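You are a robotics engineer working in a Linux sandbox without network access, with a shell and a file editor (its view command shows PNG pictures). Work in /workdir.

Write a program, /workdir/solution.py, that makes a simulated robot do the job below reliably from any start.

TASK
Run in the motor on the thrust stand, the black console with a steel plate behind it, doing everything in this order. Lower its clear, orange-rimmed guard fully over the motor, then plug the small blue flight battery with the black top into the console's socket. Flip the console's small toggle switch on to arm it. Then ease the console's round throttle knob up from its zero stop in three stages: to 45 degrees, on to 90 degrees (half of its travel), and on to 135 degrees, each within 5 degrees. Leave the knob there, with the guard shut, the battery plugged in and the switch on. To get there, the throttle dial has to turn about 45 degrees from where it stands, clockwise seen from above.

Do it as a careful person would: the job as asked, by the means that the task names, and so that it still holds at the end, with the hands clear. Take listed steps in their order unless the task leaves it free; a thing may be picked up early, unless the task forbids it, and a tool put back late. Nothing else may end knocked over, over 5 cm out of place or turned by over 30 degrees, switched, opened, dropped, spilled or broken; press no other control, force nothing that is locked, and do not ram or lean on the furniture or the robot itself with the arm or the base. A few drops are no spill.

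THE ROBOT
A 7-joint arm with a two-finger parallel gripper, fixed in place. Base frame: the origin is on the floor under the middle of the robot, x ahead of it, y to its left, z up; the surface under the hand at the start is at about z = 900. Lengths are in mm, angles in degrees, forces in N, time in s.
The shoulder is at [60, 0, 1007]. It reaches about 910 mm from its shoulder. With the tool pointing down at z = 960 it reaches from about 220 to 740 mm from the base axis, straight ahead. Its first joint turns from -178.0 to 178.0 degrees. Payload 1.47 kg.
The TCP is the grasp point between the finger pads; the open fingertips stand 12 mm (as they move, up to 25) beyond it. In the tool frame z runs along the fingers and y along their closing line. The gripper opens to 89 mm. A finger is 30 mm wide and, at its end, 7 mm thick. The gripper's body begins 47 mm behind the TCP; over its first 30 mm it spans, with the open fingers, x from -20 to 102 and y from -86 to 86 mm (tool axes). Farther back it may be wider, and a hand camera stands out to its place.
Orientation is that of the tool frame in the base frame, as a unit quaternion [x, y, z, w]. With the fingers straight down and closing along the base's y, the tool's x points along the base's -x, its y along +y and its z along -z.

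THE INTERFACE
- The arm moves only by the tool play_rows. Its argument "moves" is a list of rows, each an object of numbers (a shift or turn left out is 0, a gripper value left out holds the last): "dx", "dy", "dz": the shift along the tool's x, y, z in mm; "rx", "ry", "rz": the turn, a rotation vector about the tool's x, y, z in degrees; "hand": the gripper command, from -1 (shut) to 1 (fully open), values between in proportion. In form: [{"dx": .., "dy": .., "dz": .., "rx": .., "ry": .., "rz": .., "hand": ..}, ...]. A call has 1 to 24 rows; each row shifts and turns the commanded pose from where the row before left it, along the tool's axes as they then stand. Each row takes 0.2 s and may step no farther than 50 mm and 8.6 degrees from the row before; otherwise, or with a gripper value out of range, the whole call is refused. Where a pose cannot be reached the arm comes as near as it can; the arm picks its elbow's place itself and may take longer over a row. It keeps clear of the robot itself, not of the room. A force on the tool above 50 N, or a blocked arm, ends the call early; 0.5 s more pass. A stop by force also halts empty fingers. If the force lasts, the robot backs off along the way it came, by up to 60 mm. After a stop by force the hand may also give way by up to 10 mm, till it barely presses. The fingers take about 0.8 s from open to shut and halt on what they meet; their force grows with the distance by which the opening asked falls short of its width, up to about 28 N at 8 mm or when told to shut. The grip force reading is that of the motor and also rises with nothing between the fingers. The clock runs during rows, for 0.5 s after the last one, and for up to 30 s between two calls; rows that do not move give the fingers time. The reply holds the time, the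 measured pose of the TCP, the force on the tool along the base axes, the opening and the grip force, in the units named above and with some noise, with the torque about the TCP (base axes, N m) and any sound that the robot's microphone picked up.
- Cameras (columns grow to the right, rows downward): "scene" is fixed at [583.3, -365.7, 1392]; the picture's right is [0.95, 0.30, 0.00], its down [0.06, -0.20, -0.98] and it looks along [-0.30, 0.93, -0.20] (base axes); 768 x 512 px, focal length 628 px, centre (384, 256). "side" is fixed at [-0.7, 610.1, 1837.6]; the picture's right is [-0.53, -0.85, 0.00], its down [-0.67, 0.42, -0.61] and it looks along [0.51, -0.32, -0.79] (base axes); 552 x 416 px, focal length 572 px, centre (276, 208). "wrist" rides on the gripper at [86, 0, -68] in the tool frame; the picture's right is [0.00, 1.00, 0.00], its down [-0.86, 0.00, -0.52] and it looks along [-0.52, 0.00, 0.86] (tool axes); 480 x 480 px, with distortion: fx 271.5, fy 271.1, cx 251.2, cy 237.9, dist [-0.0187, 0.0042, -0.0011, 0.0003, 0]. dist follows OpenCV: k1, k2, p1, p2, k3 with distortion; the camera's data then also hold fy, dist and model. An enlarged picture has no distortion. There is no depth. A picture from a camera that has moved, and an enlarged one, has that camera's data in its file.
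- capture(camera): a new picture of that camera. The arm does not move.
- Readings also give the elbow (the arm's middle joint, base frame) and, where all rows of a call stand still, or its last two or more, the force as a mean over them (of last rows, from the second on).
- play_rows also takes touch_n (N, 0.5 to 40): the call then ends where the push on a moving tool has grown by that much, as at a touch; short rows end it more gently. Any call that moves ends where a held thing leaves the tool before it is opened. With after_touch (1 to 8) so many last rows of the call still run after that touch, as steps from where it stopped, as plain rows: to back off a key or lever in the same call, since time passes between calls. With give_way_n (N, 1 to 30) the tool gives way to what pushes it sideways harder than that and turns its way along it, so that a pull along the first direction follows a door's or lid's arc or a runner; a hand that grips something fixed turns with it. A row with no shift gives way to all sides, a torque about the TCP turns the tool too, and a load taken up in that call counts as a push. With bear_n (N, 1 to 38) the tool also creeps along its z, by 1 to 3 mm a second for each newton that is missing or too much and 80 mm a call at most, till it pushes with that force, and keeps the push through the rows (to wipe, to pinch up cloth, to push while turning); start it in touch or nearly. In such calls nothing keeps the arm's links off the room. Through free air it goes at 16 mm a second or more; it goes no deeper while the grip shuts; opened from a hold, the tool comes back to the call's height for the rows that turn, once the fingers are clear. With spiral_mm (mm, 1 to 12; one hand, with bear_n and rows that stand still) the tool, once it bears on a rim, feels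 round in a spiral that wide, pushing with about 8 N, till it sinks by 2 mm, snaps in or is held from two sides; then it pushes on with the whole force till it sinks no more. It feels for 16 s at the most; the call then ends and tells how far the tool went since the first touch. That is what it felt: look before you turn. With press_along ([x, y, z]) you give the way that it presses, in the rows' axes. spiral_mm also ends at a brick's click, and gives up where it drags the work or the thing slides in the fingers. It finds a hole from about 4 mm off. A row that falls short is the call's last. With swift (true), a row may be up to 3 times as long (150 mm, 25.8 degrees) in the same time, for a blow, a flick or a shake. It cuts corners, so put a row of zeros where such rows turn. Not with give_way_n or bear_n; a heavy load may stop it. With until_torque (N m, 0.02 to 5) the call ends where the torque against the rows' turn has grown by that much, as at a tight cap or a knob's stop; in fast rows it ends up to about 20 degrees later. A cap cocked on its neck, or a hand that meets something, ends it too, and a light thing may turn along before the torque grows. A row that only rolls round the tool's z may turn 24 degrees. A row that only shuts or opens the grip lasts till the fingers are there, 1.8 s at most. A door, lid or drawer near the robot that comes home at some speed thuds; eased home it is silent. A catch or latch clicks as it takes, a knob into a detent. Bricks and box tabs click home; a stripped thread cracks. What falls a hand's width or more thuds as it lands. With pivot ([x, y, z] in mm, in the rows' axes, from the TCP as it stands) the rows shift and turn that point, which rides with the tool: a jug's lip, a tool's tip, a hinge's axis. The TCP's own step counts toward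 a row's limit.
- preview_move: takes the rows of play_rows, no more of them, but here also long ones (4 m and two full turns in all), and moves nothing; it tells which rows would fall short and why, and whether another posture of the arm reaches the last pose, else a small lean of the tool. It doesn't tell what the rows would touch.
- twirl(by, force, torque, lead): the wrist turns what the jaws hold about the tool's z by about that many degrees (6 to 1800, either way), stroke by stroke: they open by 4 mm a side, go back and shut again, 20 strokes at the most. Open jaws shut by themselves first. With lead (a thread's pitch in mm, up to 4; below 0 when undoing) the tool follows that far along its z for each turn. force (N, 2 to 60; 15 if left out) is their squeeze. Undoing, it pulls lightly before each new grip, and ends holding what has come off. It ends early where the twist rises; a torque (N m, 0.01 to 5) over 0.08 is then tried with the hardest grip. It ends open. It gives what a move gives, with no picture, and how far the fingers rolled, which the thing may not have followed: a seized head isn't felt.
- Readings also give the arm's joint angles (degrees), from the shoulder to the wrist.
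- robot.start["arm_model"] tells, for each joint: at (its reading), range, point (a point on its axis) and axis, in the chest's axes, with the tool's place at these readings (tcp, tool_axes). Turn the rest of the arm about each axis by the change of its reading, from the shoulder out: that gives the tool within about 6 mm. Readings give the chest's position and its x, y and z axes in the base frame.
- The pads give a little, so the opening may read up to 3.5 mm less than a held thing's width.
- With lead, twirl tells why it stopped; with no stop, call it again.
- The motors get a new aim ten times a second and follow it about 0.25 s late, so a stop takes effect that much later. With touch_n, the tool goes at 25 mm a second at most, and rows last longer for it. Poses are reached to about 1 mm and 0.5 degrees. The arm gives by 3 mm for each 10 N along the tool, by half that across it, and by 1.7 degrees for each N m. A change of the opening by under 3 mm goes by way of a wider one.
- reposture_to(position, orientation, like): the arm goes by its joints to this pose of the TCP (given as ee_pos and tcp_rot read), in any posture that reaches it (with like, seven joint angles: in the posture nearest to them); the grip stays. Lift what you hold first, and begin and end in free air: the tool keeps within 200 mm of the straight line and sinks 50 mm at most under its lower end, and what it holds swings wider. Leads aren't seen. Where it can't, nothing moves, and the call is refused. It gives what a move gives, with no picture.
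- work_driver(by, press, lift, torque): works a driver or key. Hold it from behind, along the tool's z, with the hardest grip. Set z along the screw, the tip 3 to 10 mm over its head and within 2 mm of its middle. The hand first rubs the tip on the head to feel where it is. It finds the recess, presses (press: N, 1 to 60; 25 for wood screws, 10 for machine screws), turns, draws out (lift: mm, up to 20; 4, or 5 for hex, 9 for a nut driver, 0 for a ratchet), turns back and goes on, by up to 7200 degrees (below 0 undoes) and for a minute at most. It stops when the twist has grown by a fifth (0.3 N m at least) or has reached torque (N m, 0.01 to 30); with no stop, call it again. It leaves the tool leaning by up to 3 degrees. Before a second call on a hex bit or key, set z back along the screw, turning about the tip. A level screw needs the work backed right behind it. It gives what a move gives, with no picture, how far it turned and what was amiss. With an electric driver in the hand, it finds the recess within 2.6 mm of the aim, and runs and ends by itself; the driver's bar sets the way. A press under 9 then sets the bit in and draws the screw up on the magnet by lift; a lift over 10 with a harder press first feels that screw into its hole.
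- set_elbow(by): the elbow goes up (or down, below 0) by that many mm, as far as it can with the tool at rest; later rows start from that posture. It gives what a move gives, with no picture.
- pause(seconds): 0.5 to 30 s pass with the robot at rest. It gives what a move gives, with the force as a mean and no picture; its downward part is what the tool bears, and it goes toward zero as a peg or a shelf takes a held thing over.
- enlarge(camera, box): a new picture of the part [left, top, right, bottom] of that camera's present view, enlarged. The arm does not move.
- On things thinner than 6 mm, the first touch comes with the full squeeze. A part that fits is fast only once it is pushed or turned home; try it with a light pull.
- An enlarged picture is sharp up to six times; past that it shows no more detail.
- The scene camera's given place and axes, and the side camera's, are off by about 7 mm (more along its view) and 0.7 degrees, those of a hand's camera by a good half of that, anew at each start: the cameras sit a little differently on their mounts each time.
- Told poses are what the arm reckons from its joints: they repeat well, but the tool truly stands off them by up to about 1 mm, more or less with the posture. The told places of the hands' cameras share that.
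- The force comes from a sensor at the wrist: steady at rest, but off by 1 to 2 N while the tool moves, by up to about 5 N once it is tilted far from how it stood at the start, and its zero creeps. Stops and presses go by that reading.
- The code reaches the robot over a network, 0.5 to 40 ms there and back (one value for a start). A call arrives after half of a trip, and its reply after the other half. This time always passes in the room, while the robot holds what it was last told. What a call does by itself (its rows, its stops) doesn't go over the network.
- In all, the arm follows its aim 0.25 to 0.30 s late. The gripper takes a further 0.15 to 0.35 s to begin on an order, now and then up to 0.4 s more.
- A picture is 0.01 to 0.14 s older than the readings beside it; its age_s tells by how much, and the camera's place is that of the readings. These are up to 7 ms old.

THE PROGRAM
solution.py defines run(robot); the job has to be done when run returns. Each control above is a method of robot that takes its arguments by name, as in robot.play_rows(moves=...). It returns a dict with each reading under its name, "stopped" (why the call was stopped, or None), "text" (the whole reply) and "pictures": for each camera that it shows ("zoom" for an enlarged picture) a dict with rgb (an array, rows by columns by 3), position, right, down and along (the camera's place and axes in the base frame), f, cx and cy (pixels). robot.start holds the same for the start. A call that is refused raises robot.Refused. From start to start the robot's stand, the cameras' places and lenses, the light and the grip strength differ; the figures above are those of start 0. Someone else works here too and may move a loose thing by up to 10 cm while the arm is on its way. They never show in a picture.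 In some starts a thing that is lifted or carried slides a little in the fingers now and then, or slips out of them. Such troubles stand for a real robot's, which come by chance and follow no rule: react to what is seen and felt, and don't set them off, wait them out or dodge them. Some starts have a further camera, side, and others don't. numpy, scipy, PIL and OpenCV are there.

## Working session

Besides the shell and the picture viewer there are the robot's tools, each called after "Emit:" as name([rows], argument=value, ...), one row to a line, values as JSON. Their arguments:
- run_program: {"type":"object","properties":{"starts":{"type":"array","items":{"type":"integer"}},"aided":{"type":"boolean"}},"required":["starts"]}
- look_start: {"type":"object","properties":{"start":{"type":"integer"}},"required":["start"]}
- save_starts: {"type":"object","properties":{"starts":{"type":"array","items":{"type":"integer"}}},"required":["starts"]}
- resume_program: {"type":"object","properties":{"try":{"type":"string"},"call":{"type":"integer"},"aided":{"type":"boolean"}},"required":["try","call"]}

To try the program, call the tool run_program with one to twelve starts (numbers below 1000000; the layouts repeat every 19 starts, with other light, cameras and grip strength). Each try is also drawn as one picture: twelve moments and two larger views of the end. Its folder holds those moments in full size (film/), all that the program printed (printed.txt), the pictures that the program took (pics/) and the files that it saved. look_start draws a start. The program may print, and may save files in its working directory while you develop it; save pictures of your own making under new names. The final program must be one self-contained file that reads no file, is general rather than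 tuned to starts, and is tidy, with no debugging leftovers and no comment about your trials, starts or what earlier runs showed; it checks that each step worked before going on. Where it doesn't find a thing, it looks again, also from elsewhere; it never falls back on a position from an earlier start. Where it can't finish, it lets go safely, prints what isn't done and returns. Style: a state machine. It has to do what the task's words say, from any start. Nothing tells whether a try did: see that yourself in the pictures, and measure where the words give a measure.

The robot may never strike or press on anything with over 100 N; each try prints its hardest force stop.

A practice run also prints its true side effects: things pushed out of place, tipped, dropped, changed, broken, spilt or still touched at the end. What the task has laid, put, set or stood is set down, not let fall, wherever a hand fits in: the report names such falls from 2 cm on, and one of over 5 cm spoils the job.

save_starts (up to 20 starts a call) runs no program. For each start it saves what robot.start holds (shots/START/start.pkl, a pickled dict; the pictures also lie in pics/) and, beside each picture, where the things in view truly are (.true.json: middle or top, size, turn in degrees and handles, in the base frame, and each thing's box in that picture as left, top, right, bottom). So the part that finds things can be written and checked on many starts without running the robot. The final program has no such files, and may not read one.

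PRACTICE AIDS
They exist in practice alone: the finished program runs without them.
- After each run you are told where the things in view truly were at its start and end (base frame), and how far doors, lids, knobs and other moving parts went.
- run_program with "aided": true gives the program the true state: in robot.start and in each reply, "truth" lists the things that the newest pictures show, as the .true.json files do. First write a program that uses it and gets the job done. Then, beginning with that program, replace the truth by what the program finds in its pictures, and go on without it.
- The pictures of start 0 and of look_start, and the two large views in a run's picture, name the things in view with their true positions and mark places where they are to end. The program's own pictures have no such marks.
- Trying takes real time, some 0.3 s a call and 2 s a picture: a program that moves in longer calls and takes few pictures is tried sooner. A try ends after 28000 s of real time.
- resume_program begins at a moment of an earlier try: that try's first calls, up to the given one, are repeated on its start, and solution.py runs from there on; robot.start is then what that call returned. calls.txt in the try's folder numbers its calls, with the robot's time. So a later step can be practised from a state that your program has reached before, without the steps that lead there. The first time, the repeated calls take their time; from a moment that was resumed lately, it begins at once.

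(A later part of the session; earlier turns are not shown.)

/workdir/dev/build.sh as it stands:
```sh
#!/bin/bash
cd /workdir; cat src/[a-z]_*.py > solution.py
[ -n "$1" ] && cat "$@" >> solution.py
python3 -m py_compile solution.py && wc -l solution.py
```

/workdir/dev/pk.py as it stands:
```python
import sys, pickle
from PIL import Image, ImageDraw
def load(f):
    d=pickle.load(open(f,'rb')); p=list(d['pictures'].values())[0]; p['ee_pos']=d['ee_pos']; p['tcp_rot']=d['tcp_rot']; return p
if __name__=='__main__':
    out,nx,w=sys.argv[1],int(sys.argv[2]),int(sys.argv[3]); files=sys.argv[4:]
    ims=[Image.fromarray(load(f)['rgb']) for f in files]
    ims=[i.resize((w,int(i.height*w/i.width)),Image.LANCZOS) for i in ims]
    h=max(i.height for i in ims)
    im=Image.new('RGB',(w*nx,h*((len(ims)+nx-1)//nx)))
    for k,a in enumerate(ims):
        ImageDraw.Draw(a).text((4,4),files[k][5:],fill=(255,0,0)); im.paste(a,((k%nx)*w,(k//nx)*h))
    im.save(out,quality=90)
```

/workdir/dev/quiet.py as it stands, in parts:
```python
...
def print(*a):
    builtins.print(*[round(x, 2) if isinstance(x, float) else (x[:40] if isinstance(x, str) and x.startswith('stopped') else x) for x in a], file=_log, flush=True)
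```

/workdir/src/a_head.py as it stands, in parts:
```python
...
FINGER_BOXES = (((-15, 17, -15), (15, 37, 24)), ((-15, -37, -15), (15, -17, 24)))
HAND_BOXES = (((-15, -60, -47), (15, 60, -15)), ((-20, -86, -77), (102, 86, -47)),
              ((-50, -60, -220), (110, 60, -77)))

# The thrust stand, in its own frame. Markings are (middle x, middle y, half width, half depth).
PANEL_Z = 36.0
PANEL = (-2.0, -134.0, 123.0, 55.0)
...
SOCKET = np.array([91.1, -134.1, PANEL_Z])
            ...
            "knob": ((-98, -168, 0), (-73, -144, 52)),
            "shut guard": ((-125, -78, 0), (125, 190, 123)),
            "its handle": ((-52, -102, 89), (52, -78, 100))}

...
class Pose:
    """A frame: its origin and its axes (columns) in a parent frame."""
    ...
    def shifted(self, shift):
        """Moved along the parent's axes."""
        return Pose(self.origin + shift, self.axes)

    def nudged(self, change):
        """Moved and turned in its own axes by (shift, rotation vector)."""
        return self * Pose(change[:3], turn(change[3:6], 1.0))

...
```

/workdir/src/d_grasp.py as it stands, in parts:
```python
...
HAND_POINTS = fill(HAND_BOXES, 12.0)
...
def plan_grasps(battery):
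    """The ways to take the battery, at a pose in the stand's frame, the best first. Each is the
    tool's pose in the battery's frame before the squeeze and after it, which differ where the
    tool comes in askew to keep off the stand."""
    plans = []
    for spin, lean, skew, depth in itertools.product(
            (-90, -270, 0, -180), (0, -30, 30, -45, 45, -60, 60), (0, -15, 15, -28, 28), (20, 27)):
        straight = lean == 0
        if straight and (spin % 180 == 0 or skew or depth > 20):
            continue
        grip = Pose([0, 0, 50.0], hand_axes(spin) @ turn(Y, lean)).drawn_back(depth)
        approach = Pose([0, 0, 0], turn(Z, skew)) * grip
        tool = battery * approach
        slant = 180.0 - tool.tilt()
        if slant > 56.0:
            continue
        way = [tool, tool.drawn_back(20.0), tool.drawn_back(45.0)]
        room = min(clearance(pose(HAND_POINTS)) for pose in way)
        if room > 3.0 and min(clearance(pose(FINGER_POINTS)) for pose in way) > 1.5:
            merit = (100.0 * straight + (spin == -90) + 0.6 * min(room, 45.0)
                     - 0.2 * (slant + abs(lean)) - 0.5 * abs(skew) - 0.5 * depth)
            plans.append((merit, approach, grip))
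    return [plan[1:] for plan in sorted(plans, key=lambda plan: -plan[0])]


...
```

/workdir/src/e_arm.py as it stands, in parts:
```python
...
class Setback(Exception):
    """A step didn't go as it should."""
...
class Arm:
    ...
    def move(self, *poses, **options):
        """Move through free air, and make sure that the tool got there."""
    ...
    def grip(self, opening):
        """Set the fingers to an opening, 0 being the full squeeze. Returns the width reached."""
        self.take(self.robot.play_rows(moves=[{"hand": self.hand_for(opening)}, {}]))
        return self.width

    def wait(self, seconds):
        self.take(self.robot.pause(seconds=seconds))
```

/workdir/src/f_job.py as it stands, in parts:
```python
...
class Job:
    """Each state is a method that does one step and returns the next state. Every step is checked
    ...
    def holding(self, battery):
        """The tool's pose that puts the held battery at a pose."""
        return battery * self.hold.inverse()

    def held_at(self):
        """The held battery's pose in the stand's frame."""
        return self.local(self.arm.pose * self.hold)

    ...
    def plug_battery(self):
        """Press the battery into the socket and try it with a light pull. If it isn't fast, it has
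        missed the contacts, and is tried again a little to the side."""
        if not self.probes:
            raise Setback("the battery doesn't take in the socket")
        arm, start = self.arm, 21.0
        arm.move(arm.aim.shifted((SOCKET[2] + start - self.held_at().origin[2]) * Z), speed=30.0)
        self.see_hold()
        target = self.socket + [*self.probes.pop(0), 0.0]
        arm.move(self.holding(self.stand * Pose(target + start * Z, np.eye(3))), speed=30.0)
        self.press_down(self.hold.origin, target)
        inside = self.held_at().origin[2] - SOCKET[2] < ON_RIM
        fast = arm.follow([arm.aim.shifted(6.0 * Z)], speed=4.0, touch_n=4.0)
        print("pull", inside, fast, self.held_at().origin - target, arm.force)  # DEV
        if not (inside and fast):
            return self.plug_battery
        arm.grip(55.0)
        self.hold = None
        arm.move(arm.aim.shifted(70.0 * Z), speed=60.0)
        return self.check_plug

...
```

```bash
cd /workdir && cat src/c_stand.py; cat dev/t_plan.py dev/lib.py dev/quiet.py dev/kin.py
```

```text
# ---------------------------------------------------------------- seeing the stand

def within(xs, ys, window, margin=0.0):
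    return (abs(xs - window[0]) <= window[2] + margin) & (abs(ys - window[1]) <= window[3] + margin)


def panel_pattern(step):
    """How the console's top looks from above: its shade and its yellow tint."""
    xs, ys = np.meshgrid(PANEL[0] + np.arange(-PANEL[2], PANEL[2] + step / 2, step),
                         PANEL[1] + np.arange(-PANEL[3], PANEL[3] + step / 2, step))
    yellow = (within(xs, ys, CONTACTS) + 0.6 * within(xs, ys, TITLE)
              + 0.5 * within(xs, ys, WARNING))
    shade = (yellow - 1.2 * within(xs, ys, DISPLAY) - 0.3 * within(xs, ys, (*SOCKET[:2], 25, 23))
             - 0.3 * within(xs, ys, (*KNOB_TOP[:2], 10, 10))
             + 0.4 * sum(within(xs, ys, word) for word in WORDS))
    return [cv2.GaussianBlur(layer.astype(np.float32), (0, 0), 1.0) for layer in (shade, yellow)]


def match_panel(view, middle, yaws, reach, step):
    """The best match of the console's top around a point: its score and the stand's frame."""
    pattern = panel_pattern(step)
    best = (-1.0, None)
    for yaw in yaws:
        frame = Pose([middle[0], middle[1], middle[2] - PANEL_Z], turn(Z, yaw))
        rgb, xs, ys = view.plan(frame, (0, 0, reach + PANEL[2], reach + PANEL[3]), PANEL_Z, step)
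        rgb = cv2.GaussianBlur(rgb, (0, 0), 0.8)
        level = brightness(rgb) + 20.0
        fits = [cv2.matchTemplate(layer, wanted, cv2.TM_CCOEFF_NORMED)
                for layer, wanted in zip((np.log(level), yellowness(rgb) / level), pattern)]
        unseen = cv2.matchTemplate((level == 20.0).astype(np.float32),
                                   np.ones_like(pattern[0]), cv2.TM_CCORR)
        scores = (2 * fits[0] + fits[1]) / 3 * (unseen < 0.3 * pattern[0].size)
        at = np.unravel_index(scores.argmax(), scores.shape)
        if scores[at] > best[0]:
            origin = frame([xs[at] + PANEL[2] - PANEL[0], ys[at] + PANEL[3] - PANEL[1], 0.0])
            best = (float(scores[at]), Pose(origin, frame.axes))
    return best


def align_panel(view, stand, reach=25.0):
    """The match of the console's top near where it is expected."""
    yaws = bearing(stand.axes[:, 0]) + np.arange(-6.0, 6.1, 1.0)
    return match_panel(view, stand([*PANEL[:2], PANEL_Z]), yaws, reach, 1.5)


def search_console(view):
    """The match of the console's top anywhere on the bench within the arm's reach."""
    middle = np.array([SHOULDER[0], SHOULDER[1], BENCH_Z + PANEL_Z])
    return align_panel(view, match_panel(view, middle, np.arange(0.0, 360.0, 7.5), 800.0, 4.0)[1])


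def marking_middle(view, stand, marking, tint):
    """The middle of a bright marking on the panel, in the stand's frame, or None."""
    window = (marking[0], marking[1], marking[2] + 5.0, marking[3] + 5.0)
    rgb, xs, ys = view.plan(stand, window, PANEL_Z, 0.25)
    values = cv2.GaussianBlur(tint(rgb), (0, 0), 1.5)
    middle = np.array(marking[:2])
    for _ in range(3):
        inside = within(xs, ys, (*middle, *marking[2:]), 2.0)
        low, high = np.percentile(values[inside], [25, 97])
        if high - low < 15.0:
            return None
        weights = ramp((values - low) / (high - low), 0.25, 0.75) * inside
        middle = np.array([(weights * xs).sum(), (weights * ys).sum()]) / weights.sum()
    return np.array([*middle, PANEL_Z])


def display_corners(view, stand):
    """The display's corners, from its four edges, as pairs (as designed, as seen)."""
    step, half = 0.25, np.array(DISPLAY[2:])
    rgb, xs, ys = view.plan(stand, (*DISPLAY[:2], *(half + 6.0)), PANEL_Z, step)
    darkness = -cv2.GaussianBlur(brightness(rgb), (0, 0), 2.0)
    first = np.array([xs[0, 0], ys[0, 0]])
    lines = {}
    for axis, side in itertools.product((0, 1), (-1, 1)):
        normals = np.tile(np.eye(2)[axis] * side, (24, 1))
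        points = DISPLAY[:2] + half * (normals + np.outer(np.linspace(-0.8, 0.8, 24),
                                                          np.eye(2)[1 - axis]))
        pixels, found = find_edges(darkness, (points - first) / step, normals, 12.0, 5.0)
        if found.sum() < 16:
            return []
        points = (pixels[found] * step + first).astype(np.float32)
        dx, dy, x, y = cv2.fitLine(points, cv2.DIST_HUBER, 0.2, 0.01, 0.001).ravel()
        lines[axis, side] = np.cross([x, y, 1.0], [x + dx, y + dy, 1.0])
    pairs = []
    for sides in itertools.product((-1, 1), repeat=2):
        crossing = np.cross(lines[0, sides[0]], lines[1, sides[1]])
        pairs.append(([*(DISPLAY[:2] + half * sides), PANEL_Z],
                      [*(crossing[:2] / crossing[2]), PANEL_Z]))
    return pairs


def sight_markings(view, stand):
    """The panel's markings that a view shows: their points in the stand's frame, their pixels."""
    pairs = display_corners(view, stand)
    for marking in (CONTACTS, TITLE, *WORDS):
        tint = brightness if marking in WORDS else yellowness
        pairs.append(([*marking[:2], PANEL_Z], marking_middle(view, stand, marking, tint)))
    pairs = np.array([pair for pair in pairs if pair[1] is not None], float).reshape(-1, 2, 3)
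    return pairs[:, 0], view.project(stand(pairs[:, 1]))


def calibrate(views, stand):
    """Fit the stand's frame and the hand camera's mount error to several views of the console.
    Returns both, or None if the views don't agree."""
    def unpack(values):
        for view, jitter in zip(views, values[11:].reshape(-1, 6)):
            view.remount(values[4:11] + [*jitter, 0.0])
        return stand.nudged([*values[:3], 0.0, 0.0, values[3]])

    def misses(values):
        frame = unpack(values)
        return [view.project(frame(points)) - pixels
                for view, (points, pixels) in zip(views, sightings)]

    def cost(values, tolerance):
        errors = np.concatenate(misses(values)).ravel() / tolerance
        return np.concatenate([np.sign(errors) * np.sqrt(4.0 * np.log1p(errors ** 2 / 4.0)),
                               values / spread])

    spread = np.array([100, 100, 10, 10, 5, 5, 5, 1, 1, 1, 0.4]
                      + [0.4, 0.4, 0.4, 0.06, 0.06, 0.06] * len(views))
    values = np.zeros(len(spread))
    sightings = [sight_markings(view, align_panel(view, stand)[1]) for view in views]
    for tolerance in (10.0, 2.0, 0.3):
        values = least_squares(cost, values, args=(tolerance,), x_scale=spread).x
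        frame = unpack(values)
        if tolerance == 2.0:
            sightings = [sight_markings(view, frame) for view in views]
    agreeing = [(np.linalg.norm(miss, axis=1) < 1.0).sum() for miss in misses(values)]
    if sum(count >= 6 for count in agreeing) < 4:
        return None
    return unpack(values), values[4:11]


def guard_angle(view, stand):
    """How far the guard stands open, from its orange rim, or None."""
    ends = RIM_CORNER, RIM_CORNER * [-1, 1, 1]
    front = np.linspace(*ends, 40)
    rim = np.vstack([front, *(np.linspace(end, end * [1, 0.3, 1], 12) for end in ends)])
    orange = ramp(orangeness(cv2.GaussianBlur(view.rgb, (0, 0), 1.0)), 0.04, 0.1)
    angles = np.arange(-6.0, 106.0, 0.1)
    pixels = view.project(np.array([(stand * guard_frame(angle))(rim) for angle in angles]))
    hits = sample(orange, pixels) * view.shows(pixels)
    scores = hits[:, :len(front)].mean(1)
    best = (scores + hits[:, len(front):].mean(1)).argmax()
    if scores[best] < 0.5:
        return None
    weights = ramp(scores / scores[best], 0.4, 0.7) * (abs(angles - angles[best]) < 4.0)
    return float(weights @ angles / weights.sum())


def display_state(view, stand):
    """What the display tells: "dark" without power, the wide word "safe", or the short reading
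    of the thrust when "armed"."""
    rgb, xs, _ = view.plan(stand, (*DISPLAY[:2], DISPLAY[2] - 2.0, DISPLAY[3] - 2.0), PANEL_Z, 0.5)
    red = cv2.GaussianBlur(rgb[..., 0], (0, 0), 1.0)
    lit = red > np.percentile(red, 20) + 90.0
    if lit.mean() < 0.03:
        return "dark"
    return "safe" if np.ptp(np.percentile(xs[lit], [2, 98])) > 45.0 else "armed"


def knob_angle(view, stand):
    """How far the knob's white pointer is turned clockwise from its zero stop, or None."""
    step = 0.1
    rgb, xs, ys = view.plan(stand, (*KNOB_TOP[:2], 12.0, 12.0), KNOB_TOP[2], step)
    level = cv2.GaussianBlur(brightness(rgb), (0, 0), 1.5)
    top = np.hypot(xs - KNOB_TOP[0], ys - KNOB_TOP[1]) < 10.5
    low, high = np.percentile(level[top], [50, 99])
    count, labels, stats, _ = cv2.connectedComponentsWithStats(
        (top & (level > (low + high) / 2)).astype(np.uint8))
    for label in sorted(range(1, count), key=lambda k: -stats[k, cv2.CC_STAT_AREA]):
        if not 6.0 < stats[label, cv2.CC_STAT_AREA] * step ** 2 < 25.0:
            continue
        points = np.column_stack([xs[labels == label], ys[labels == label]]) - KNOB_TOP[:2]
        spreads, axes = np.linalg.eigh(np.cov(points.T))
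        radial = axes[:, 1] @ unit(points.mean(0))
        if spreads[1] > 5.0 * spreads[0] and abs(radial) > 0.95:
            return wrap(90.0 - bearing(axes[:, 1] * np.sign(radial))) + 90.0
    return None


exec(open('dev/lib.py').read())
np.set_printoptions(precision=1,suppress=True)
print(len(HAND_POINTS),len(FINGER_POINTS))
def rest(x,y,floor,R,yaw):
    A=turn(Z,yaw)@R; h=floor-((corners(BODY)-BODY_MIDDLE)@A.T)[:,2].min(); return Pose(np.array([x,y,h])-A@BODY_MIDDLE,A)
for name,b in (('home',rest(169,-230,0,np.eye(3),0)),('by guard',rest(169,-130,0,np.eye(3),0)),('by guard 90',rest(169,-130,0,np.eye(3),80)),('socket',rest(91,-134,36,np.eye(3),0)),
   ('lying',rest(97,-285,0,turn(X,-97),0)),('lying by console',rest(60,-220,0,turn(Y,90),0)),('lying right',rest(175,-140,0,turn(Y,90),10)),('lying right2',rest(160,-120,0,turn(Y,90),90)),('on console',rest(-10,-135,36,turn(Y,90),0))):
    t=time.time(); P=plan_grasps(b); t1=time.time()-t
    if not P: print(name,'none'); continue
    a,g=P[0]; tool=b*a
    t=time.time(); W=plan_set_downs(tool,g.inverse(),[[169,-230]]); 
    print(name,len(P),round(t1,2),'z',tool.axes[:,2],'x',tool.axes[:,0],'lean',round(180-g.tilt()),'skew',np.linalg.norm(turn_between(a.axes,g.axes)).round(),'|',len(W),round(time.time()-t,2),W[0][-1].axes[:,2] if W else None,W[0][-1].axes[:,0] if W else None)
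import sys,time,pickle,json,glob
sys.path.insert(0,'dev')
from pk import load
exec(''.join(open(f'src/{n}.py').read() for n in ('a_head','b_view','c_stand','d_battery','d_grasp')))
np.set_printoptions(precision=2,suppress=True)
def overlay(v,pose,crop=True):
    im=v.view.rgb.astype('u1').copy()
    u=v.view.project(pose(corners(BODY))); c=(u.max(0)+u.min(0))/2; h=(u.max(0)-u.min(0)).max()/2+15; k=400/(2*h)
    A=np.array([[k,0,200-k*c[0]],[0,k,200-k*c[1]]]); im=cv2.warpAffine(im,A,(400,400),flags=cv2.INTER_CUBIC)
    f=lambda p:tuple(int(round(x)) for x in A@[*p,1])
    for r in v.edges(pose,1.5):
        cv2.circle(im,f(v.view.project(pose(r[:3]))),1,(255,0,0),-1); cv2.circle(im,f(r[3:5]),1,(0,255,0),-1)
    return im
def show(p,st): 
    q=st.inverse()*p; return f'{q.origin} rv {turn_between(np.eye(3),q.axes)}'

from PIL import Image
import os
def pic(f):
    d=json.load(open(f[:-4]+'.json')); d['rgb']=np.array(Image.open(f)); return d
def setup(run):
    c=run+'/cal.pkl'
    fs=sorted(glob.glob(run+'/pics/*.png'))
    if not os.path.exists(c):
        z=[f for f in fs if 'zoom' in f][:5]; w=[f for f in fs if 'wrist' in f and f<z[0]][-1]
        s,st=search_console(View(pic(w)))
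        st,m=calibrate([View(pic(f)) for f in z],st)
        pickle.dump((st.origin,st.axes,m),open(c,'wb'))
    o,a,m=pickle.load(open(c,'rb'))
    return Pose(o,a),m,fs
def tool_of(f,run):
    w=View(pic(run+'/pics/000_wrist.png')); v=View(pic(f))
    # nominal start tool: fingers down
    return v.told


import builtins
np.set_printoptions(precision=1, suppress=True)
_log = open('log.txt', 'w')
def print(*a):
    builtins.print(*[round(x, 2) if isinstance(x, float) else (x[:40] if isinstance(x, str) and x.startswith('stopped') else x) for x in a], file=_log, flush=True)
from lib import *
M=pickle.load(open('shots/0/start.pkl','rb'))['arm_model']
def fk(q):
    T=Pose([0,0,1007],np.eye(3))
    for a,a0,p,ax in zip(q,M['at'],M['point'],M['axis']):
        R=turn(unit(np.array(ax)),a-a0); T=T*Pose(p-R@p,R)
    return T*Pose(M['tcp'],Rotation.from_matrix(np.array(M['tool_axes']).T).as_matrix())
def ik(P,j3=0):
    h=bearing(P.origin-SHOULDER)
    def c(q):
        T=fk(q); return np.r_[T.origin-P.origin,5*turn_between(T.axes,P.axes),q[2]-j3,.01*q[4]]
    r=least_squares(c,[h,0,0,90,0,70,wrap(h-bearing(P.axes[:,0]))]); return r.x,np.linalg.norm(r.fun[:6])
LAY={'A':Pose([494,523,900],turn(Z,-45)),'B':Pose([629,-459,900],turn(Z,-135)),'C':Pose([593,-423,900],turn(Z,-135))}
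if __name__=='__main__':
    np.set_printoptions(precision=0,linewidth=200)
    for n in 'AB':
        for ang,pitch,back in ((60,55,0),(60,45,0),(60,50,50),(30,45,0),(0,55,0),(0,55,40),(0,45,0),(0,45,35),(0,40,0),(0,40,35)):
            ax=hand_axes(-90,pitch); P=LAY[n]*Pose(guard_frame(ang)(HANDLE_FROM_HINGE)-(12+back)*ax[:,2],ax)
            q,e=ik(P); print(n,ang,pitch,back,q,round(e,1))
        for spin,pitch in ((-30,20),(-100,40),(-100,35),(-160,25),(-280,20)):
            q,e=ik(LAY[n]*looking_at([*PANEL[:2],PANEL_Z],hand_axes(spin,pitch),310.)); print(n,'view',spin,pitch,q,round(e,1))
```

View /workdir/start0/pics/000_scene.png

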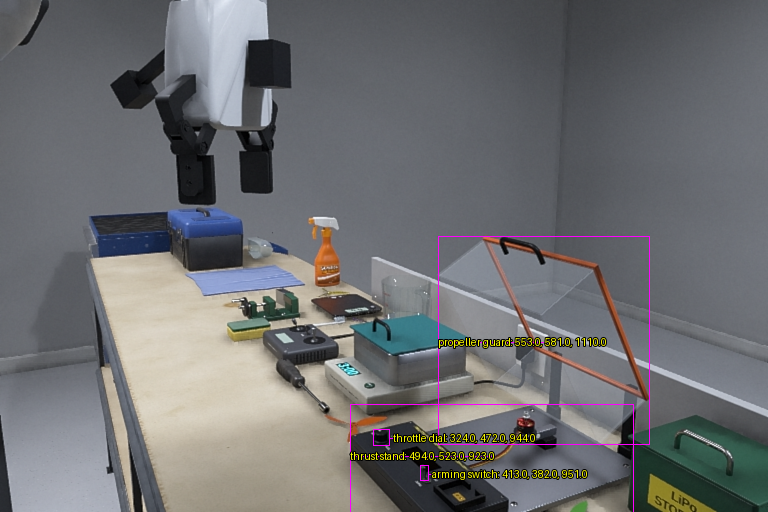

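```bash
cd /workdir && ls runs v; cat dev/t_hand.py; ls runs/015_start3 runs/015_start3/film; cat runs/015_start2/log.txt | head -80
```

```text
runs:
003_start2
004_start1
004_start3
005_start3
006_start1
006_start3
007_start1
007_start3
008_start0
008_start2
008_start3
008_start4
008_start5
008_start6
008_start7
008_start8
009_start7
010_start10
010_start11
010_start2
010_start3
010_start4
010_start9
011_start3
012_start2
013_start2
014_start11
015_start2
015_start3
015_start5
015_start6
015_start7
015_start8
016_start2

v:
a.jpg
a.png
s.png
scene_0.jpg
scene_18.jpg
scene_9.jpg
side_0.jpg
side_18.jpg
side_9.jpg
sw.png
wrist_0.jpg
wrist_12.jpg
exec(open('dev/lib.py').read())
ims=[]
for s in range(0,39):
    d=pickle.load(open(f'shots/{s}/start.pkl','rb')) if False else load(s) if 0 else None
    break
print(sorted(glob.glob('runs/015_start6/film/*'))); print(json.load(open('runs/015_start6/pics/000_scene.json')))
runs/015_start3:
cal.pkl
calls.txt
film
film.png
log.txt
pics
printed.txt
solution.py

runs/015_start3/film:
00_0s.png
01_12s.png
02_38s.png
03_51s.png
04_68s.png
05_87s.png
06_104s.png
07_129s.png
08_153s.png
09_171s.png
10_203s.png
11_232s.png
inspect 0.82 [ 1.  -0.5  0. ] 59.09
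display dark
inspect 0.82 [ 1.  -0.5  0. ] 0.24
display dark
guesses [(0.87, array([ 172.7, -232.6,   -0.3]))]
battery 0.88 [ 168.  -231.9   -1.5] [0.2 0.3 0.2]
foot 0.86 [ 167.9 -232.4   -1.1]
hold [88.  81.  78.7 88. ] 0.84 [ 0.1 -0.2  0.3] [-0.3  0.8  0.1] 34.8 24.1
contacts [-0.  -2.3  0. ]
hold [75.9 79.2 70.8 75.9] 0.84 [ 0.4 -0.3 -0.3] [-0.1  0.1  0.1] 34.8 24.0
  miss [0.6 0.2 0.9]
  miss [-0.6  0.5 -0.7]
  miss [0.7 0.7 0.1]
mouth None [0.1 0.3 4.5] [-2.3  0.4  8.5]
push None [ 0.3  1.6 -1.8] [-3.7  2.9 21.7] snap 34.8
hold [48.1 76.9 48.1 48.1] 0.79 [0.1 0.  5.9] [ 0.1 -7.7 -0.1] 34.8 24.5
relaxed [0.4 1.7 4.1] [ 0.3 -0.6  4.1] [ 2.3 -1.1  0.1]
seated 0.87 [-0.1  1.5 -1. ]
inspect 0.2 [ 81.8 -27.2   0. ] 0.27
display safe
switch stopped in row 14: the force on the tool [  41.6 -162.1   76.3] snapclick
inspect 0.32 [ 3.3 -2.1  0. ] 0.36
display armed
knob -0.08
knob 45.45
knob 89.05
knob None
knob 135.9
inspect 0.32 [ 3.3 -2.1  0. ] 0.27
display armed
Done: guard shut, battery plugged in, switch on, throttle run up.
```

```bash
cd /workdir && python3 - <<'E'
import re
p='src/a_head.py'; s=open(p).read()
a=s.index('HAND_BOXES = '); b=s.index('\n# The thrust stand')
s=s[:a]+'''HAND_BOXES = (((-15, -48, -30), (15, 48, -15)), ((-15, -60, -47), (15, 60, -30)),
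              ((-20, -86, -77), (20, 86, -47)), ((-52, -62, -220), (42, 62, -77)),
              ((68, -16, -86), (102, 16, -48)), ((20, -14, -140), (95, 14, -77)))
'''+s[b:]
s=s.replace('"shut guard": ((-125, -78, 0)','"shut guard": ((-125, -73, 0)').replace('((-52, -102, 89), (52, -78, 100))','((-52, -102, 89), (52, -73, 100))')
open(p,'w').write(s)
E
python3 dev/t_plan.py
```

```text
2292 240
home 154 0.32 z [ 0.  0. -1.] x [-1. -0.  0.] lean 0 skew 0.0 | 12 0.06 [ 0.  0. -1.] [-1. -0.  0.]
by guard 82 0.36 z [ 0.  0. -1.] x [-1. -0.  0.] lean 0 skew 0.0 | 12 0.07 [ 0.  0. -1.] [-1. -0.  0.]
by guard 90 82 0.33 z [ 0.  0. -1.] x [-0.2 -1.   0. ] lean 0 skew 0.0 | 12 0.08 [ 0.  0. -1.] [ 0. -1.  0.]
socket 89 0.34 z [ 0.  0. -1.] x [-1. -0.  0.] lean 0 skew 0.0 | 12 0.08 [ 0.  0. -1.] [-1. -0.  0.]
lying 3 0.07 z [ 0.  -0.6 -0.8] x [ 0.  -0.8  0.6] lean 60 skew 0.0 | 0 0.08 None None
lying by console none
lying right 10 0.09 z [-0.5 -0.1 -0.9] x [-0.9 -0.2  0.5] lean 60 skew 0.0 | 0 0.08 None None
lying right2 none
on console none
```

```bash
cd /workdir && python3 - <<'E'
p='src/d_grasp.py'; s=open(p).read()
s=s.replace('''        if slant > 56.0:
            continue
''','''        if slant > 56.0 or grip(HAND_POINTS)[:, 2].min() < 10.0:
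            continue
''')
open(p,'w').write(s)
E
python3 dev/t_plan.py; dev/build.sh dev/quiet.py
```

```text
2292 240
home 154 0.37 z [ 0.  0. -1.] x [-1. -0.  0.] lean 0 skew 0.0 | 12 0.06 [ 0.  0. -1.] [-1. -0.  0.]
by guard 82 0.35 z [ 0.  0. -1.] x [-1. -0.  0.] lean 0 skew 0.0 | 12 0.08 [ 0.  0. -1.] [-1. -0.  0.]
by guard 90 82 0.36 z [ 0.  0. -1.] x [-0.2 -1.   0. ] lean 0 skew 0.0 | 12 0.08 [ 0.  0. -1.] [ 0. -1.  0.]
socket 89 0.36 z [ 0.  0. -1.] x [-1. -0.  0.] lean 0 skew 0.0 | 12 0.09 [ 0.  0. -1.] [-1. -0.  0.]
lying none
lying by console none
lying right 6 0.08 z [-0.7 -0.1 -0.7] x [-0.7 -0.1  0.7] lean 45 skew 0.0 | 10 0.09 [ 0.   0.7 -0.7] [ 0.  -0.7 -0.7]
lying right2 none
on console none
1304 solution.py
```

Emit:
run_program(starts=[2,3,5])

```text
start 2: the program ran to its end; ended at 162 s after 117 calls; force stops 0; side effects: none; picture: runs/017_start2/film.png
truly, at the start (base frame, mm): propeller guard middle [652.0, -482.0, 1110.0], turned to 60.0 degrees (shut 0.0, open 100.0); thrust stand middle [593.0, -423.0, 923.0], turned -135.0 degrees; arming switch middle [453.0, -343.0, 951.0], turned to -0.0 degrees (shut 0.0, open 40.0); throttle dial middle [543.0, -253.0, 944.0], turned to 0.0 degrees (shut 0.0, open 180.0)
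truly, at the end (base frame, mm): propeller guard middle [628.0, -458.0, 985.0], turned to -0.0 degrees (shut 0.0, open 100.0); thrust stand middle [593.0, -423.0, 923.0], turned -135.0 degrees; arming switch middle [459.0, -349.0, 951.0], turned to 40.0 degrees (shut 0.0, open 40.0); throttle dial middle [543.0, -253.0, 944.0], turned to 135.2 degrees (shut 0.0, open 180.0); flight battery middle [436.0, -397.0, 976.0], turned -135.0 degrees; propeller nut middle [629.0, -459.0, 971.0], turned -152.0 degrees; small anticlockwise propeller middle [651.0, -183.0, 904.0], turned -45.0 degrees; thrust stand motor middle [629.0, -459.0, 954.0], turned to 26622.9 degrees (shut 0.0, open 360.0); cell tester button middle [274.0, -486.0, 923.0], slid to -0.0 (shut 0.0, open 2.0)
truly, parts that move: propeller guard turns from 0 (shut) to 100 (open) degrees: 60 at the start, -0 to 60 on the way, -0 at the end; arming switch turns from 0 (shut) to 40 (open) degrees: -0 at the start, -0 to 40 on the way, 40 at the end; throttle dial turns from 0 (shut) to 180 (open) degrees: 0 at the start, 0 to 135.3 on the way, 135.2 at the end; thrust stand motor turns from 0 (shut) to 360 (open) degrees: -0 at the start, -0 to 26622.9 on the way, 26622.9 at the end; ultrasonic bath start button slides from 0 (shut) to 2 (open) mm: -0 at the start, -0 to -0 on the way, -0 at the end; cell tester button slides from 0 (shut) to 2 (open) mm: -0 at the start, -0 to -0 on the way, -0 at the end; ultrasonic bath lid turns from 0 (shut) to 100 (open) degrees: -0 at the start, -0 to -0 on the way, -0 at the end; charger mode dial turns from 0 (shut) to 120 (open) degrees: 0 at the start, 0 to 0 on the way, 0 at the end

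start 3: the program ran to its end; ended at 156 s after 115 calls; force stops 0; side effects: none; picture: runs/017_start3/film.png
truly, at the start (base frame, mm): propeller guard middle [553.0, 582.0, 1110.0], turned to 60.0 degrees (shut 0.0, open 100.0); thrust stand middle [494.0, 523.0, 923.0], turned -45.0 degrees; arming switch middle [413.0, 382.0, 951.0], turned to -0.0 degrees (shut 0.0, open 40.0); throttle dial middle [324.0, 472.0, 944.0], turned to 0.0 degrees (shut 0.0, open 180.0); flight battery middle [455.0, 243.0, 939.0], turned -45.0 degrees
truly, at the end (base frame, mm): propeller guard middle [529.0, 557.0, 985.0], turned to -0.0 degrees (shut 0.0, open 100.0); thrust stand middle [494.0, 523.0, 923.0], turned -45.0 degrees; arming switch middle [419.0, 389.0, 951.0], turned to 40.0 degrees (shut 0.0, open 40.0); throttle dial middle [324.0, 473.0, 944.0], turned to 135.0 degrees (shut 0.0, open 180.0); flight battery middle [467.0, 365.0, 976.0], turned -45.0 degrees; propeller nut middle [530.0, 559.0, 971.0], turned 73.0 degrees; small anticlockwise propeller middle [253.0, 580.0, 904.0], turned 45.0 degrees; thrust stand motor middle [530.0, 559.0, 954.0], turned to 25317.6 degrees (shut 0.0, open 360.0); cell tester button middle [556.0, 203.0, 923.0], slid to -0.0 (shut 0.0, open 2.0)
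truly, parts that move: propeller guard turns from 0 (shut) to 100 (open) degrees: 60 at the start, -0 to 60 on the way, -0 at the end; arming switch turns from 0 (shut) to 40 (open) degrees: -0 at the start, -0 to 40 on the way, 40 at the end; throttle dial turns from 0 (shut) to 180 (open) degrees: 0 at the start, 0 to 135 on the way, 135 at the end; thrust stand motor turns from 0 (shut) to 360 (open) degrees: -0 at the start, -0 to 25317.6 on the way, 25317.6 at the end; cell tester button slides from 0 (shut) to 2 (open) mm: -0 at the start, -0 to -0 on the way, -0 at the end; ultrasonic bath start button slides from 0 (shut) to 2 (open) mm: -0 at the start, -0 to -0 on the way, -0 at the end; ultrasonic bath lid turns from 0 (shut) to 100 (open) degrees: -0 at the start, -0 to -0 on the way, -0 at the end; charger mode dial turns from 0 (shut) to 120 (open) degrees: 0 at the start, 0 to 0 on the way, 0 at the end

start 5: the program ran to its end; ended at 164 s after 115 calls; force stops 0; side effects: none; picture: runs/017_start5/film.png
truly, at the start (base frame, mm): propeller guard middle [652.0, -482.0, 1110.0], turned to 60.0 degrees (shut 0.0, open 100.0); thrust stand middle [593.0, -423.0, 923.0], turned -135.0 degrees; arming switch middle [453.0, -343.0, 951.0], turned to -0.0 degrees (shut 0.0, open 40.0); throttle dial middle [543.0, -253.0, 944.0], turned to 0.0 degrees (shut 0.0, open 180.0)
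truly, at the end (base frame, mm): propeller guard middle [628.0, -458.0, 985.0], turned to -0.0 degrees (shut 0.0, open 100.0); thrust stand middle [593.0, -423.0, 923.0], turned -135.0 degrees; arming switch middle [459.0, -349.0, 951.0], turned to 40.0 degrees (shut 0.0, open 40.0); throttle dial middle [543.0, -253.0, 944.0], turned to 135.1 degrees (shut 0.0, open 180.0); flight battery middle [436.0, -397.0, 976.0], turned -135.0 degrees; propeller nut middle [629.0, -459.0, 971.0], turned 15.0 degrees; small anticlockwise propeller middle [651.0, -183.0, 904.0], turned -45.0 degrees; thrust stand motor middle [629.0, -459.0, 954.0], turned to 27509.7 degrees (shut 0.0, open 360.0); cell tester button middle [274.0, -486.0, 923.0], slid to -0.0 (shut 0.0, open 2.0)
truly, parts that move: propeller guard turns from 0 (shut) to 100 (open) degrees: 60 at the start, -0 to 60 on the way, -0 at the end; arming switch turns from 0 (shut) to 40 (open) degrees: -0 at the start, -0 to 40 on the way, 40 at the end; throttle dial turns from 0 (shut) to 180 (open) degrees: 0 at the start, 0 to 135.1 on the way, 135.1 at the end; thrust stand motor turns from 0 (shut) to 360 (open) degrees: -0 at the start, -0 to 27509.7 on the way, 27509.7 at the end; ultrasonic bath start button slides from 0 (shut) to 2 (open) mm: -0 at the start, -0 to -0 on the way, -0 at the end; cell tester button slides from 0 (shut) to 2 (open) mm: -0 at the start, -0 to -0 on the way, -0 at the end; ultrasonic bath lid turns from 0 (shut) to 100 (open) degrees: -0 at the start, -0 to -0 on the way, -0 at the end; battery tin lid turns from 0 (shut) to 105 (open) degrees: -0 at the start, -0 to -0 on the way, -0 at the end
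```

```bash
cd /workdir && for s in 2 3 5; do echo == $s; sed -n '5,200p' runs/017_start$s/log.txt | grep -v '^knob\|^inspect\|^display'; done
```

```text
== 2
guesses [(0.87, array([ 172.9, -231.8,   -2.5]))]
battery 0.88 [ 168.8 -230.8   -0.6] [0.  0.1 0.4]
grasp [ 0.  0. 70.] [0. 0. 0.] [-45.5, -4.4, -10.9, 103.5, -0.5, 81.2, -101.8]
foot 0.86 0.97 [ 168.2 -231.4    0.1]
hold [98.6 98.6 98.6 98.6] 0.84 [ 0.2 -0.7 -1.2] [-0.1 -0.3  0.3] 34.8 23.7
contacts [-0.2 -1.3  0. ]
hold [98.6 98.6 98.6 98.6] 0.84 [0.5 0.  0. ] [-0.   0.1  0. ] 34.8 23.8
   [ 0.1  0.3 21.5] [ 0.1  0.5 -1.7] 
   [ 0.   0.4 18.4] [ 0.1  0.1 -1.9] 
   [-0.1 -0.4 15.6] [-0.1  0.3 -1.4] 
   [ 0.1 -0.  12.1] [-0.4  0.4 -1.5] 
   [ 0. -0.  9.] [ 0.1 -0.1 -1.5] 
   [-0.1  0.1  7.9] [-0.1 -0.3  1. ] 
   [0.2 0.6 6.5] [-0.1 -0.8  5. ] 
   [0.3 0.8 6.3] [-0.2  0.9  6.5] 
   [0.1 0.5 5. ] [-0.5 -0.1  9.3] 
   [-0.   0.7  4.2] [-0.1 -1.2 13.6] 
   [-0.1  0.9  3.8] [ 0.2 -1.2 15.7] 
   [ 0.1  0.6 -0.3] [-0.1  2.1 13.6] snap
pull True stopped in row 5: the force on the tool  [ 0.1  0.5 -0.2] [-0.2  0.  -3.4]
seated 0.85 [ 0.   0.5 -0.8]
switch stopped in row 14: the force on the tool [  40.8 -161.8   76.6] snapclick
Done: guard shut, battery plugged in, switch on, throttle run up.
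== 3
guesses [(0.87, array([ 172.9, -229.7,    0.3])), (0.57, array([585.9, 174.4,  33.2]))]
battery 0.88 [ 169.4 -229.8    0. ] [ 0.   0.2 -0.3]
grasp [ 0.  0. 70.] [0. 0. 0.] [27.9, -3.7, 3.5, 102.2, 0.1, 81.5, -103.6]
foot 0.86 0.95 [ 169.7 -229.6   -0.4]
hold [100. 100. 100. 100.] 0.84 [-0.  -0.3 -0.4] [0.3 0.3 0.2] 35.1 20.8
contacts [ 1.  -0.5  0. ]
hold [98.6 98.6 98.6 98.6] 0.83 [0.  0.1 0.2] [-0.  0.  0.] 35.1 21.1
   [ 0.8 -0.1 20.9] [-0.  -0.3 -1.7] 
   [-0.6 -0.3 18.2] [ 0.   0.  -1.5] 
   [ 0.6  0.3 14.3] [ 0.1 -0.3 -1.6] 
   [-0.5 -0.  12. ] [ 0.1 -0.3 -1.5] 
   [0.4 0.4 9.6] [ 0.1 -0.3 -1.7] 
   [-0.1  0.1  7.5] [-0.6 -0.2  1.7] 
   [-0.3  0.6  6.3] [-0.  -0.7  5.1] 
   [-0.1  0.6  5.5] [-0.7 -0.8  7.9] 
   [-0.2  0.9  4.6] [-0.7 -2.1 11. ] 
   [-0.3  0.9  4.1] [-0.5 -1.1 13.3] 
   [-0.1  0.8  3.8] [-0.6 -1.1 16. ] 
   [-0.   0.7 -0.5] [-0.8  1.5 15.1] snap
pull True stopped in row 5: the force on the tool  [ 0.   0.7 -0.5] [-0.5 -0.1 -2.9]
seated 0.97 [ 0.   0.7 -0.3]
switch stopped in row 15: the force on the tool [  41.4 -160.4   75.9] snapclick
Done: guard shut, battery plugged in, switch on, throttle run up.
== 5
guesses [(0.87, array([ 171.6, -230.9,    0.7]))]
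battery 0.88 [ 168.8 -229.     0.4] [-0.1  0.4 -0.2]
grasp [ 0.  0. 70.] [0. 0. 0.] [-46.2, -3.8, -10.3, 101.8, -0.2, 82.0, -101.7]
foot 0.86 0.96 [ 168.9 -228.9    0.3]
hold [98.6 98.6 40.3 75.7] 0.76 [-0.3  1.2 -1.1] [0.2 0.1 0.3] 34.7 22.9
contacts [0.6 0.4 0. ]
hold [98.6 98.6 98.6 98.6] 0.79 [-0.  -0.1  0.3] [0.  0.  0.2] 34.7 22.4
   [-0.   0.7 21.3] [-0.1 -0.1 -1.8] 
   [ 0.8 -0.3 17.8] [ 0.   0.  -1.8] 
   [ 0.6  0.1 15.2] [ 0.   0.  -1.7] 
   [-1.   0.2 12. ] [-0.1  0.  -1.7] 
   [-0.  -0.3  9.4] [-0.3  0.6 -1.4] 
   [-0.2 -0.1  8.1] [-0.7 -0.7  1.3] 
   [-0.3 -0.3  6.7] [-0.6 -1.1  4.8] 
   [-0.1  0.3  5.7] [-0.6 -2.   7.8] 
   [-0.1  0.4  5.2] [-1.2 -2.6 10.7] 
   [-0.2  0.4  4.4] [-1.3 -3.8 13.8] 
   [-0.3  0.7  3.9] [-1.4 -4.4 16.1] 
   [ 0.2  1.4 -0.2] [-1.4  0.  14.5] snap
pull True stopped in row 6: the force on the tool  [ 0.2  1.4 -0.2] [ 0.1  0.1 -2.7]
seated 0.94 [-0.2  0.9  0.4]
switch stopped in row 15: the force on the tool [  41.2 -159.6   76.4] snapclick
Done: guard shut, battery plugged in, switch on, throttle run up.
```

```bash
cd /workdir && sed -i 's/arm.aim.shifted(6.0 \* Z)\], speed=4.0, touch_n=4.0/arm.aim.shifted(8.0 * Z)], speed=4.0, touch_n=4.0/' src/f_job.py && cat > dev/x_drop.py <<'E'


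import os
_carry = Job.carry_battery
def _drop(self):
    if self.tries['dropped']:
        return _carry(self)
    self.tries['dropped'] = 1
    rng = np.random.default_rng(int(self.robot.start['pictures']['wrist']['rgb'].astype(int).sum()) + SEED)
    part = rng.uniform(*PART)
    arm, foot = self.arm, self.held_at()
    arm.move(arm.aim.shifted((60 - foot.origin[2]) * Z), speed=60.0)
    over = self.holding(self.stand * Pose([*SOCKET[:2], 60], np.eye(3))).nudged([-24, 0, 0, 0, 0, 0])
    arm.move(Pose(arm.aim.origin + part * (over.origin - arm.aim.origin), arm.aim.axes), speed=80)
    print('DROP at', part, self.held_at().origin, os.getcwd())
    arm.grip(42.0)
    arm.wait(1.0)
    arm.reply['width'] = 10.0
    raise Setback('dropped by the harness')
Job.carry_battery = _drop
SEED, PART = 0, (0.3, 1.0)
E
dev/build.sh dev/quiet.py dev/x_drop.py
```

```text
1325 solution.py
```

Emit:
run_program(starts=[0,1,4,6], aided=true)

```text
start 0: the program ran to its end; ended at 238 s after 166 calls; force stops 0; side effects: none; picture: runs/018_start0/film.png
truly, at the start (base frame, mm): propeller guard middle [553.0, 581.0, 1110.0], turned to 60.0 degrees (shut 0.0, open 100.0); thrust stand middle [494.0, 523.0, 923.0], turned -45.0 degrees; arming switch middle [413.0, 382.0, 951.0], turned to -0.0 degrees (shut 0.0, open 40.0); throttle dial middle [324.0, 472.0, 944.0], turned to 0.0 degrees (shut 0.0, open 180.0)
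truly, at the end (base frame, mm): propeller guard middle [529.0, 557.0, 985.0], turned to -0.0 degrees (shut 0.0, open 100.0); thrust stand middle [494.0, 523.0, 923.0], turned -45.0 degrees; arming switch middle [420.0, 389.0, 951.0], turned to 40.0 degrees (shut 0.0, open 40.0); throttle dial middle [324.0, 472.0, 944.0], turned to 134.0 degrees (shut 0.0, open 180.0); flight battery middle [467.0, 365.0, 976.0], turned -45.0 degrees; propeller nut middle [530.0, 559.0, 971.0], turned 93.0 degrees; small anticlockwise propeller middle [254.0, 580.0, 904.0], turned 45.0 degrees; thrust stand motor middle [530.0, 559.0, 954.0], turned to 25697.9 degrees (shut 0.0, open 360.0); cell tester button middle [557.0, 203.0, 923.0], slid to -0.0 (shut 0.0, open 2.0)
truly, parts that move: propeller guard turns from 0 (shut) to 100 (open) degrees: 60 at the start, -0 to 60 on the way, -0 at the end; arming switch turns from 0 (shut) to 40 (open) degrees: -0 at the start, -0 to 40 on the way, 40 at the end; throttle dial turns from 0 (shut) to 180 (open) degrees: 0 at the start, 0 to 134 on the way, 134 at the end; thrust stand motor turns from 0 (shut) to 360 (open) degrees: -0 at the start, -0 to 25697.9 on the way, 25697.9 at the end; ultrasonic bath start button slides from 0 (shut) to 2 (open) mm: -0 at the start, -0 to -0 on the way, -0 at the end; cell tester button slides from 0 (shut) to 2 (open) mm: -0 at the start, -0 to -0 on the way, -0 at the end; ultrasonic bath lid turns from 0 (shut) to 100 (open) degrees: -0 at the start, -0 to -0 on the way, -0 at the end; charger mode dial turns from 0 (shut) to 120 (open) degrees: 0 at the start, 0 to 0 on the way, 0 at the end

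start 1: the program ran to its end; ended at 116 s after 87 calls; force stops 0; side effects: pack tipped; picture: runs/018_start1/film.png
truly, at the start (base frame, mm): propeller guard middle [687.0, -518.0, 1110.0], turned to 60.0 degrees (shut 0.0, open 100.0); thrust stand middle [629.0, -459.0, 923.0], turned -135.0 degrees; throttle dial middle [578.0, -288.0, 944.0], turned to 0.0 degrees (shut 0.0, open 180.0)
truly, at the end (base frame, mm): propeller guard middle [663.0, -494.0, 985.0], turned to -0.0 degrees (shut 0.0, open 100.0); thrust stand middle [629.0, -459.0, 923.0], turned -135.0 degrees; throttle dial middle [578.0, -288.0, 944.0], turned to 0.0 degrees (shut 0.0, open 180.0); small anticlockwise propeller middle [686.0, -218.0, 904.0], turned -45.0 degrees; ultrasonic bath start button middle [760.0, -208.0, 941.0], slid to -0.0 (shut 0.0, open 2.0); ultrasonic bath lid middle [883.0, -246.0, 1008.0], turned to -0.0 degrees (shut 0.0, open 100.0); propeller nut middle [665.0, -495.0, 971.0], turned -135.0 degrees; nut driver middle [786.0, -62.0, 915.0], turned -133.0 degrees; thrust stand motor middle [665.0, -495.0, 954.0], turned to -0.0 degrees (shut 0.0, open 360.0); ultrasonic bath middle [866.0, -230.0, 951.0], turned -135.0 degrees; flight battery middle [406.0, -477.0, 919.0], turned -74.0 degrees
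truly, parts that move: propeller guard turns from 0 (shut) to 100 (open) degrees: 60 at the start, -0 to 60 on the way, -0 at the end; throttle dial turns from 0 (shut) to 180 (open) degrees: 0 at the start, 0 to 0 on the way, 0 at the end; arming switch turns from 0 (shut) to 40 (open) degrees: -0 at the start, -0 to -0 on the way, -0 at the end; thrust stand motor turns from 0 (shut) to 360 (open) degrees: -0 at the start, -0 to -0 on the way, -0 at the end; ultrasonic bath start button slides from 0 (shut) to 2 (open) mm: -0 at the start, -0 to -0 on the way, -0 at the end; cell tester button slides from 0 (shut) to 2 (open) mm: -0 at the start, -0 to -0 on the way, -0 at the end; ultrasonic bath lid turns from 0 (shut) to 100 (open) degrees: -0 at the start, -0 to -0 on the way, -0 at the end; charger mode dial turns from 0 (shut) to 120 (open) degrees: 0 at the start, 0 to 0 on the way, 0 at the end

start 4: the program ran to its end; ended at 243 s after 166 calls; force stops 0; side effects: none; picture: runs/018_start4/film.png
truly, at the start (base frame, mm): propeller guard middle [687.0, -518.0, 1110.0], turned to 60.0 degrees (shut 0.0, open 100.0); thrust stand middle [629.0, -459.0, 923.0], turned -135.0 degrees; arming switch middle [488.0, -378.0, 951.0], turned to -0.0 degrees (shut 0.0, open 40.0); throttle dial middle [578.0, -288.0, 944.0], turned to 0.0 degrees (shut 0.0, open 180.0)
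truly, at the end (base frame, mm): propeller guard middle [663.0, -494.0, 985.0], turned to -0.0 degrees (shut 0.0, open 100.0); thrust stand middle [629.0, -459.0, 923.0], turned -135.0 degrees; arming switch middle [495.0, -384.0, 951.0], turned to 40.0 degrees (shut 0.0, open 40.0); throttle dial middle [579.0, -288.0, 944.0], turned to 134.3 degrees (shut 0.0, open 180.0); flight battery middle [472.0, -432.0, 976.0], turned -135.0 degrees; propeller nut middle [665.0, -495.0, 971.0], turned 126.0 degrees; small anticlockwise propeller middle [686.0, -218.0, 904.0], turned -45.0 degrees; thrust stand motor middle [665.0, -495.0, 954.0], turned to 25461.1 degrees (shut 0.0, open 360.0); cell tester button middle [309.0, -521.0, 923.0], slid to -0.0 (shut 0.0, open 2.0); ultrasonic bath start button middle [760.0, -208.0, 941.0], slid to -0.0 (shut 0.0, open 2.0)
truly, parts that move: propeller guard turns from 0 (shut) to 100 (open) degrees: 60 at the start, -0 to 60 on the way, -0 at the end; arming switch turns from 0 (shut) to 40 (open) degrees: -0 at the start, -0 to 40 on the way, 40 at the end; throttle dial turns from 0 (shut) to 180 (open) degrees: 0 at the start, 0 to 134.4 on the way, 134.3 at the end; thrust stand motor turns from 0 (shut) to 360 (open) degrees: -0 at the start, -0 to 25461.1 on the way, 25461.1 at the end; cell tester button slides from 0 (shut) to 2 (open) mm: -0 at the start, -0 to -0 on the way, -0 at the end; ultrasonic bath start button slides from 0 (shut) to 2 (open) mm: -0 at the start, -0 to -0 on the way, -0 at the end; ultrasonic bath lid turns from 0 (shut) to 100 (open) degrees: -0 at the start, -0 to -0 on the way, -0 at the end; charger mode dial turns from 0 (shut) to 120 (open) degrees: 0 at the start, 0 to 0 on the way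, 0 at the end

start 6: the program ran to its end; ended at 284 s after 220 calls; force stops 0; side effects: none; picture: runs/018_start6/film.png
truly, at the start (base frame, mm): propeller guard middle [553.0, 582.0, 1110.0], turned to 60.0 degrees (shut 0.0, open 100.0); thrust stand middle [494.0, 523.0, 923.0], turned -45.0 degrees; arming switch middle [413.0, 382.0, 951.0], turned to -0.0 degrees (shut 0.0, open 40.0); throttle dial middle [324.0, 472.0, 944.0], turned to 0.0 degrees (shut 0.0, open 180.0)
truly, at the end (base frame, mm): propeller guard middle [529.0, 557.0, 985.0], turned to -0.0 degrees (shut 0.0, open 100.0); thrust stand middle [494.0, 523.0, 923.0], turned -45.0 degrees; arming switch middle [419.0, 389.0, 951.0], turned to 40.0 degrees (shut 0.0, open 40.0); throttle dial middle [324.0, 473.0, 944.0], turned to 134.5 degrees (shut 0.0, open 180.0); flight battery middle [467.0, 366.0, 976.0], turned -45.0 degrees; propeller nut middle [530.0, 559.0, 971.0], turned -96.0 degrees; small anticlockwise propeller middle [253.0, 580.0, 904.0], turned 45.0 degrees; thrust stand motor middle [530.0, 559.0, 954.0], turned to 26949.0 degrees (shut 0.0, open 360.0); cell tester button middle [556.0, 203.0, 923.0], slid to -0.0 (shut 0.0, open 2.0)
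truly, parts that move: propeller guard turns from 0 (shut) to 100 (open) degrees: 60 at the start, -0 to 60 on the way, -0 at the end; arming switch turns from 0 (shut) to 40 (open) degrees: -0 at the start, -0 to 40 on the way, 40 at the end; throttle dial turns from 0 (shut) to 180 (open) degrees: 0 at the start, 0 to 134.5 on the way, 134.5 at the end; thrust stand motor turns from 0 (shut) to 360 (open) degrees: -0 at the start, -0 to 26949 on the way, 26949 at the end; ultrasonic bath start button slides from 0 (shut) to 2 (open) mm: -0 at the start, -0 to -0 on the way, -0 at the end; cell tester button slides from 0 (shut) to 2 (open) mm: -0 at the start, -0 to -0 on the way, -0 at the end; ultrasonic bath lid turns from 0 (shut) to 100 (open) degrees: -0 at the start, -0 to -0 on the way, -0 at the end; battery tin lid turns from 0 (shut) to 105 (open) degrees: -0 at the start, -0 to -0 on the way, -0 at the end
```

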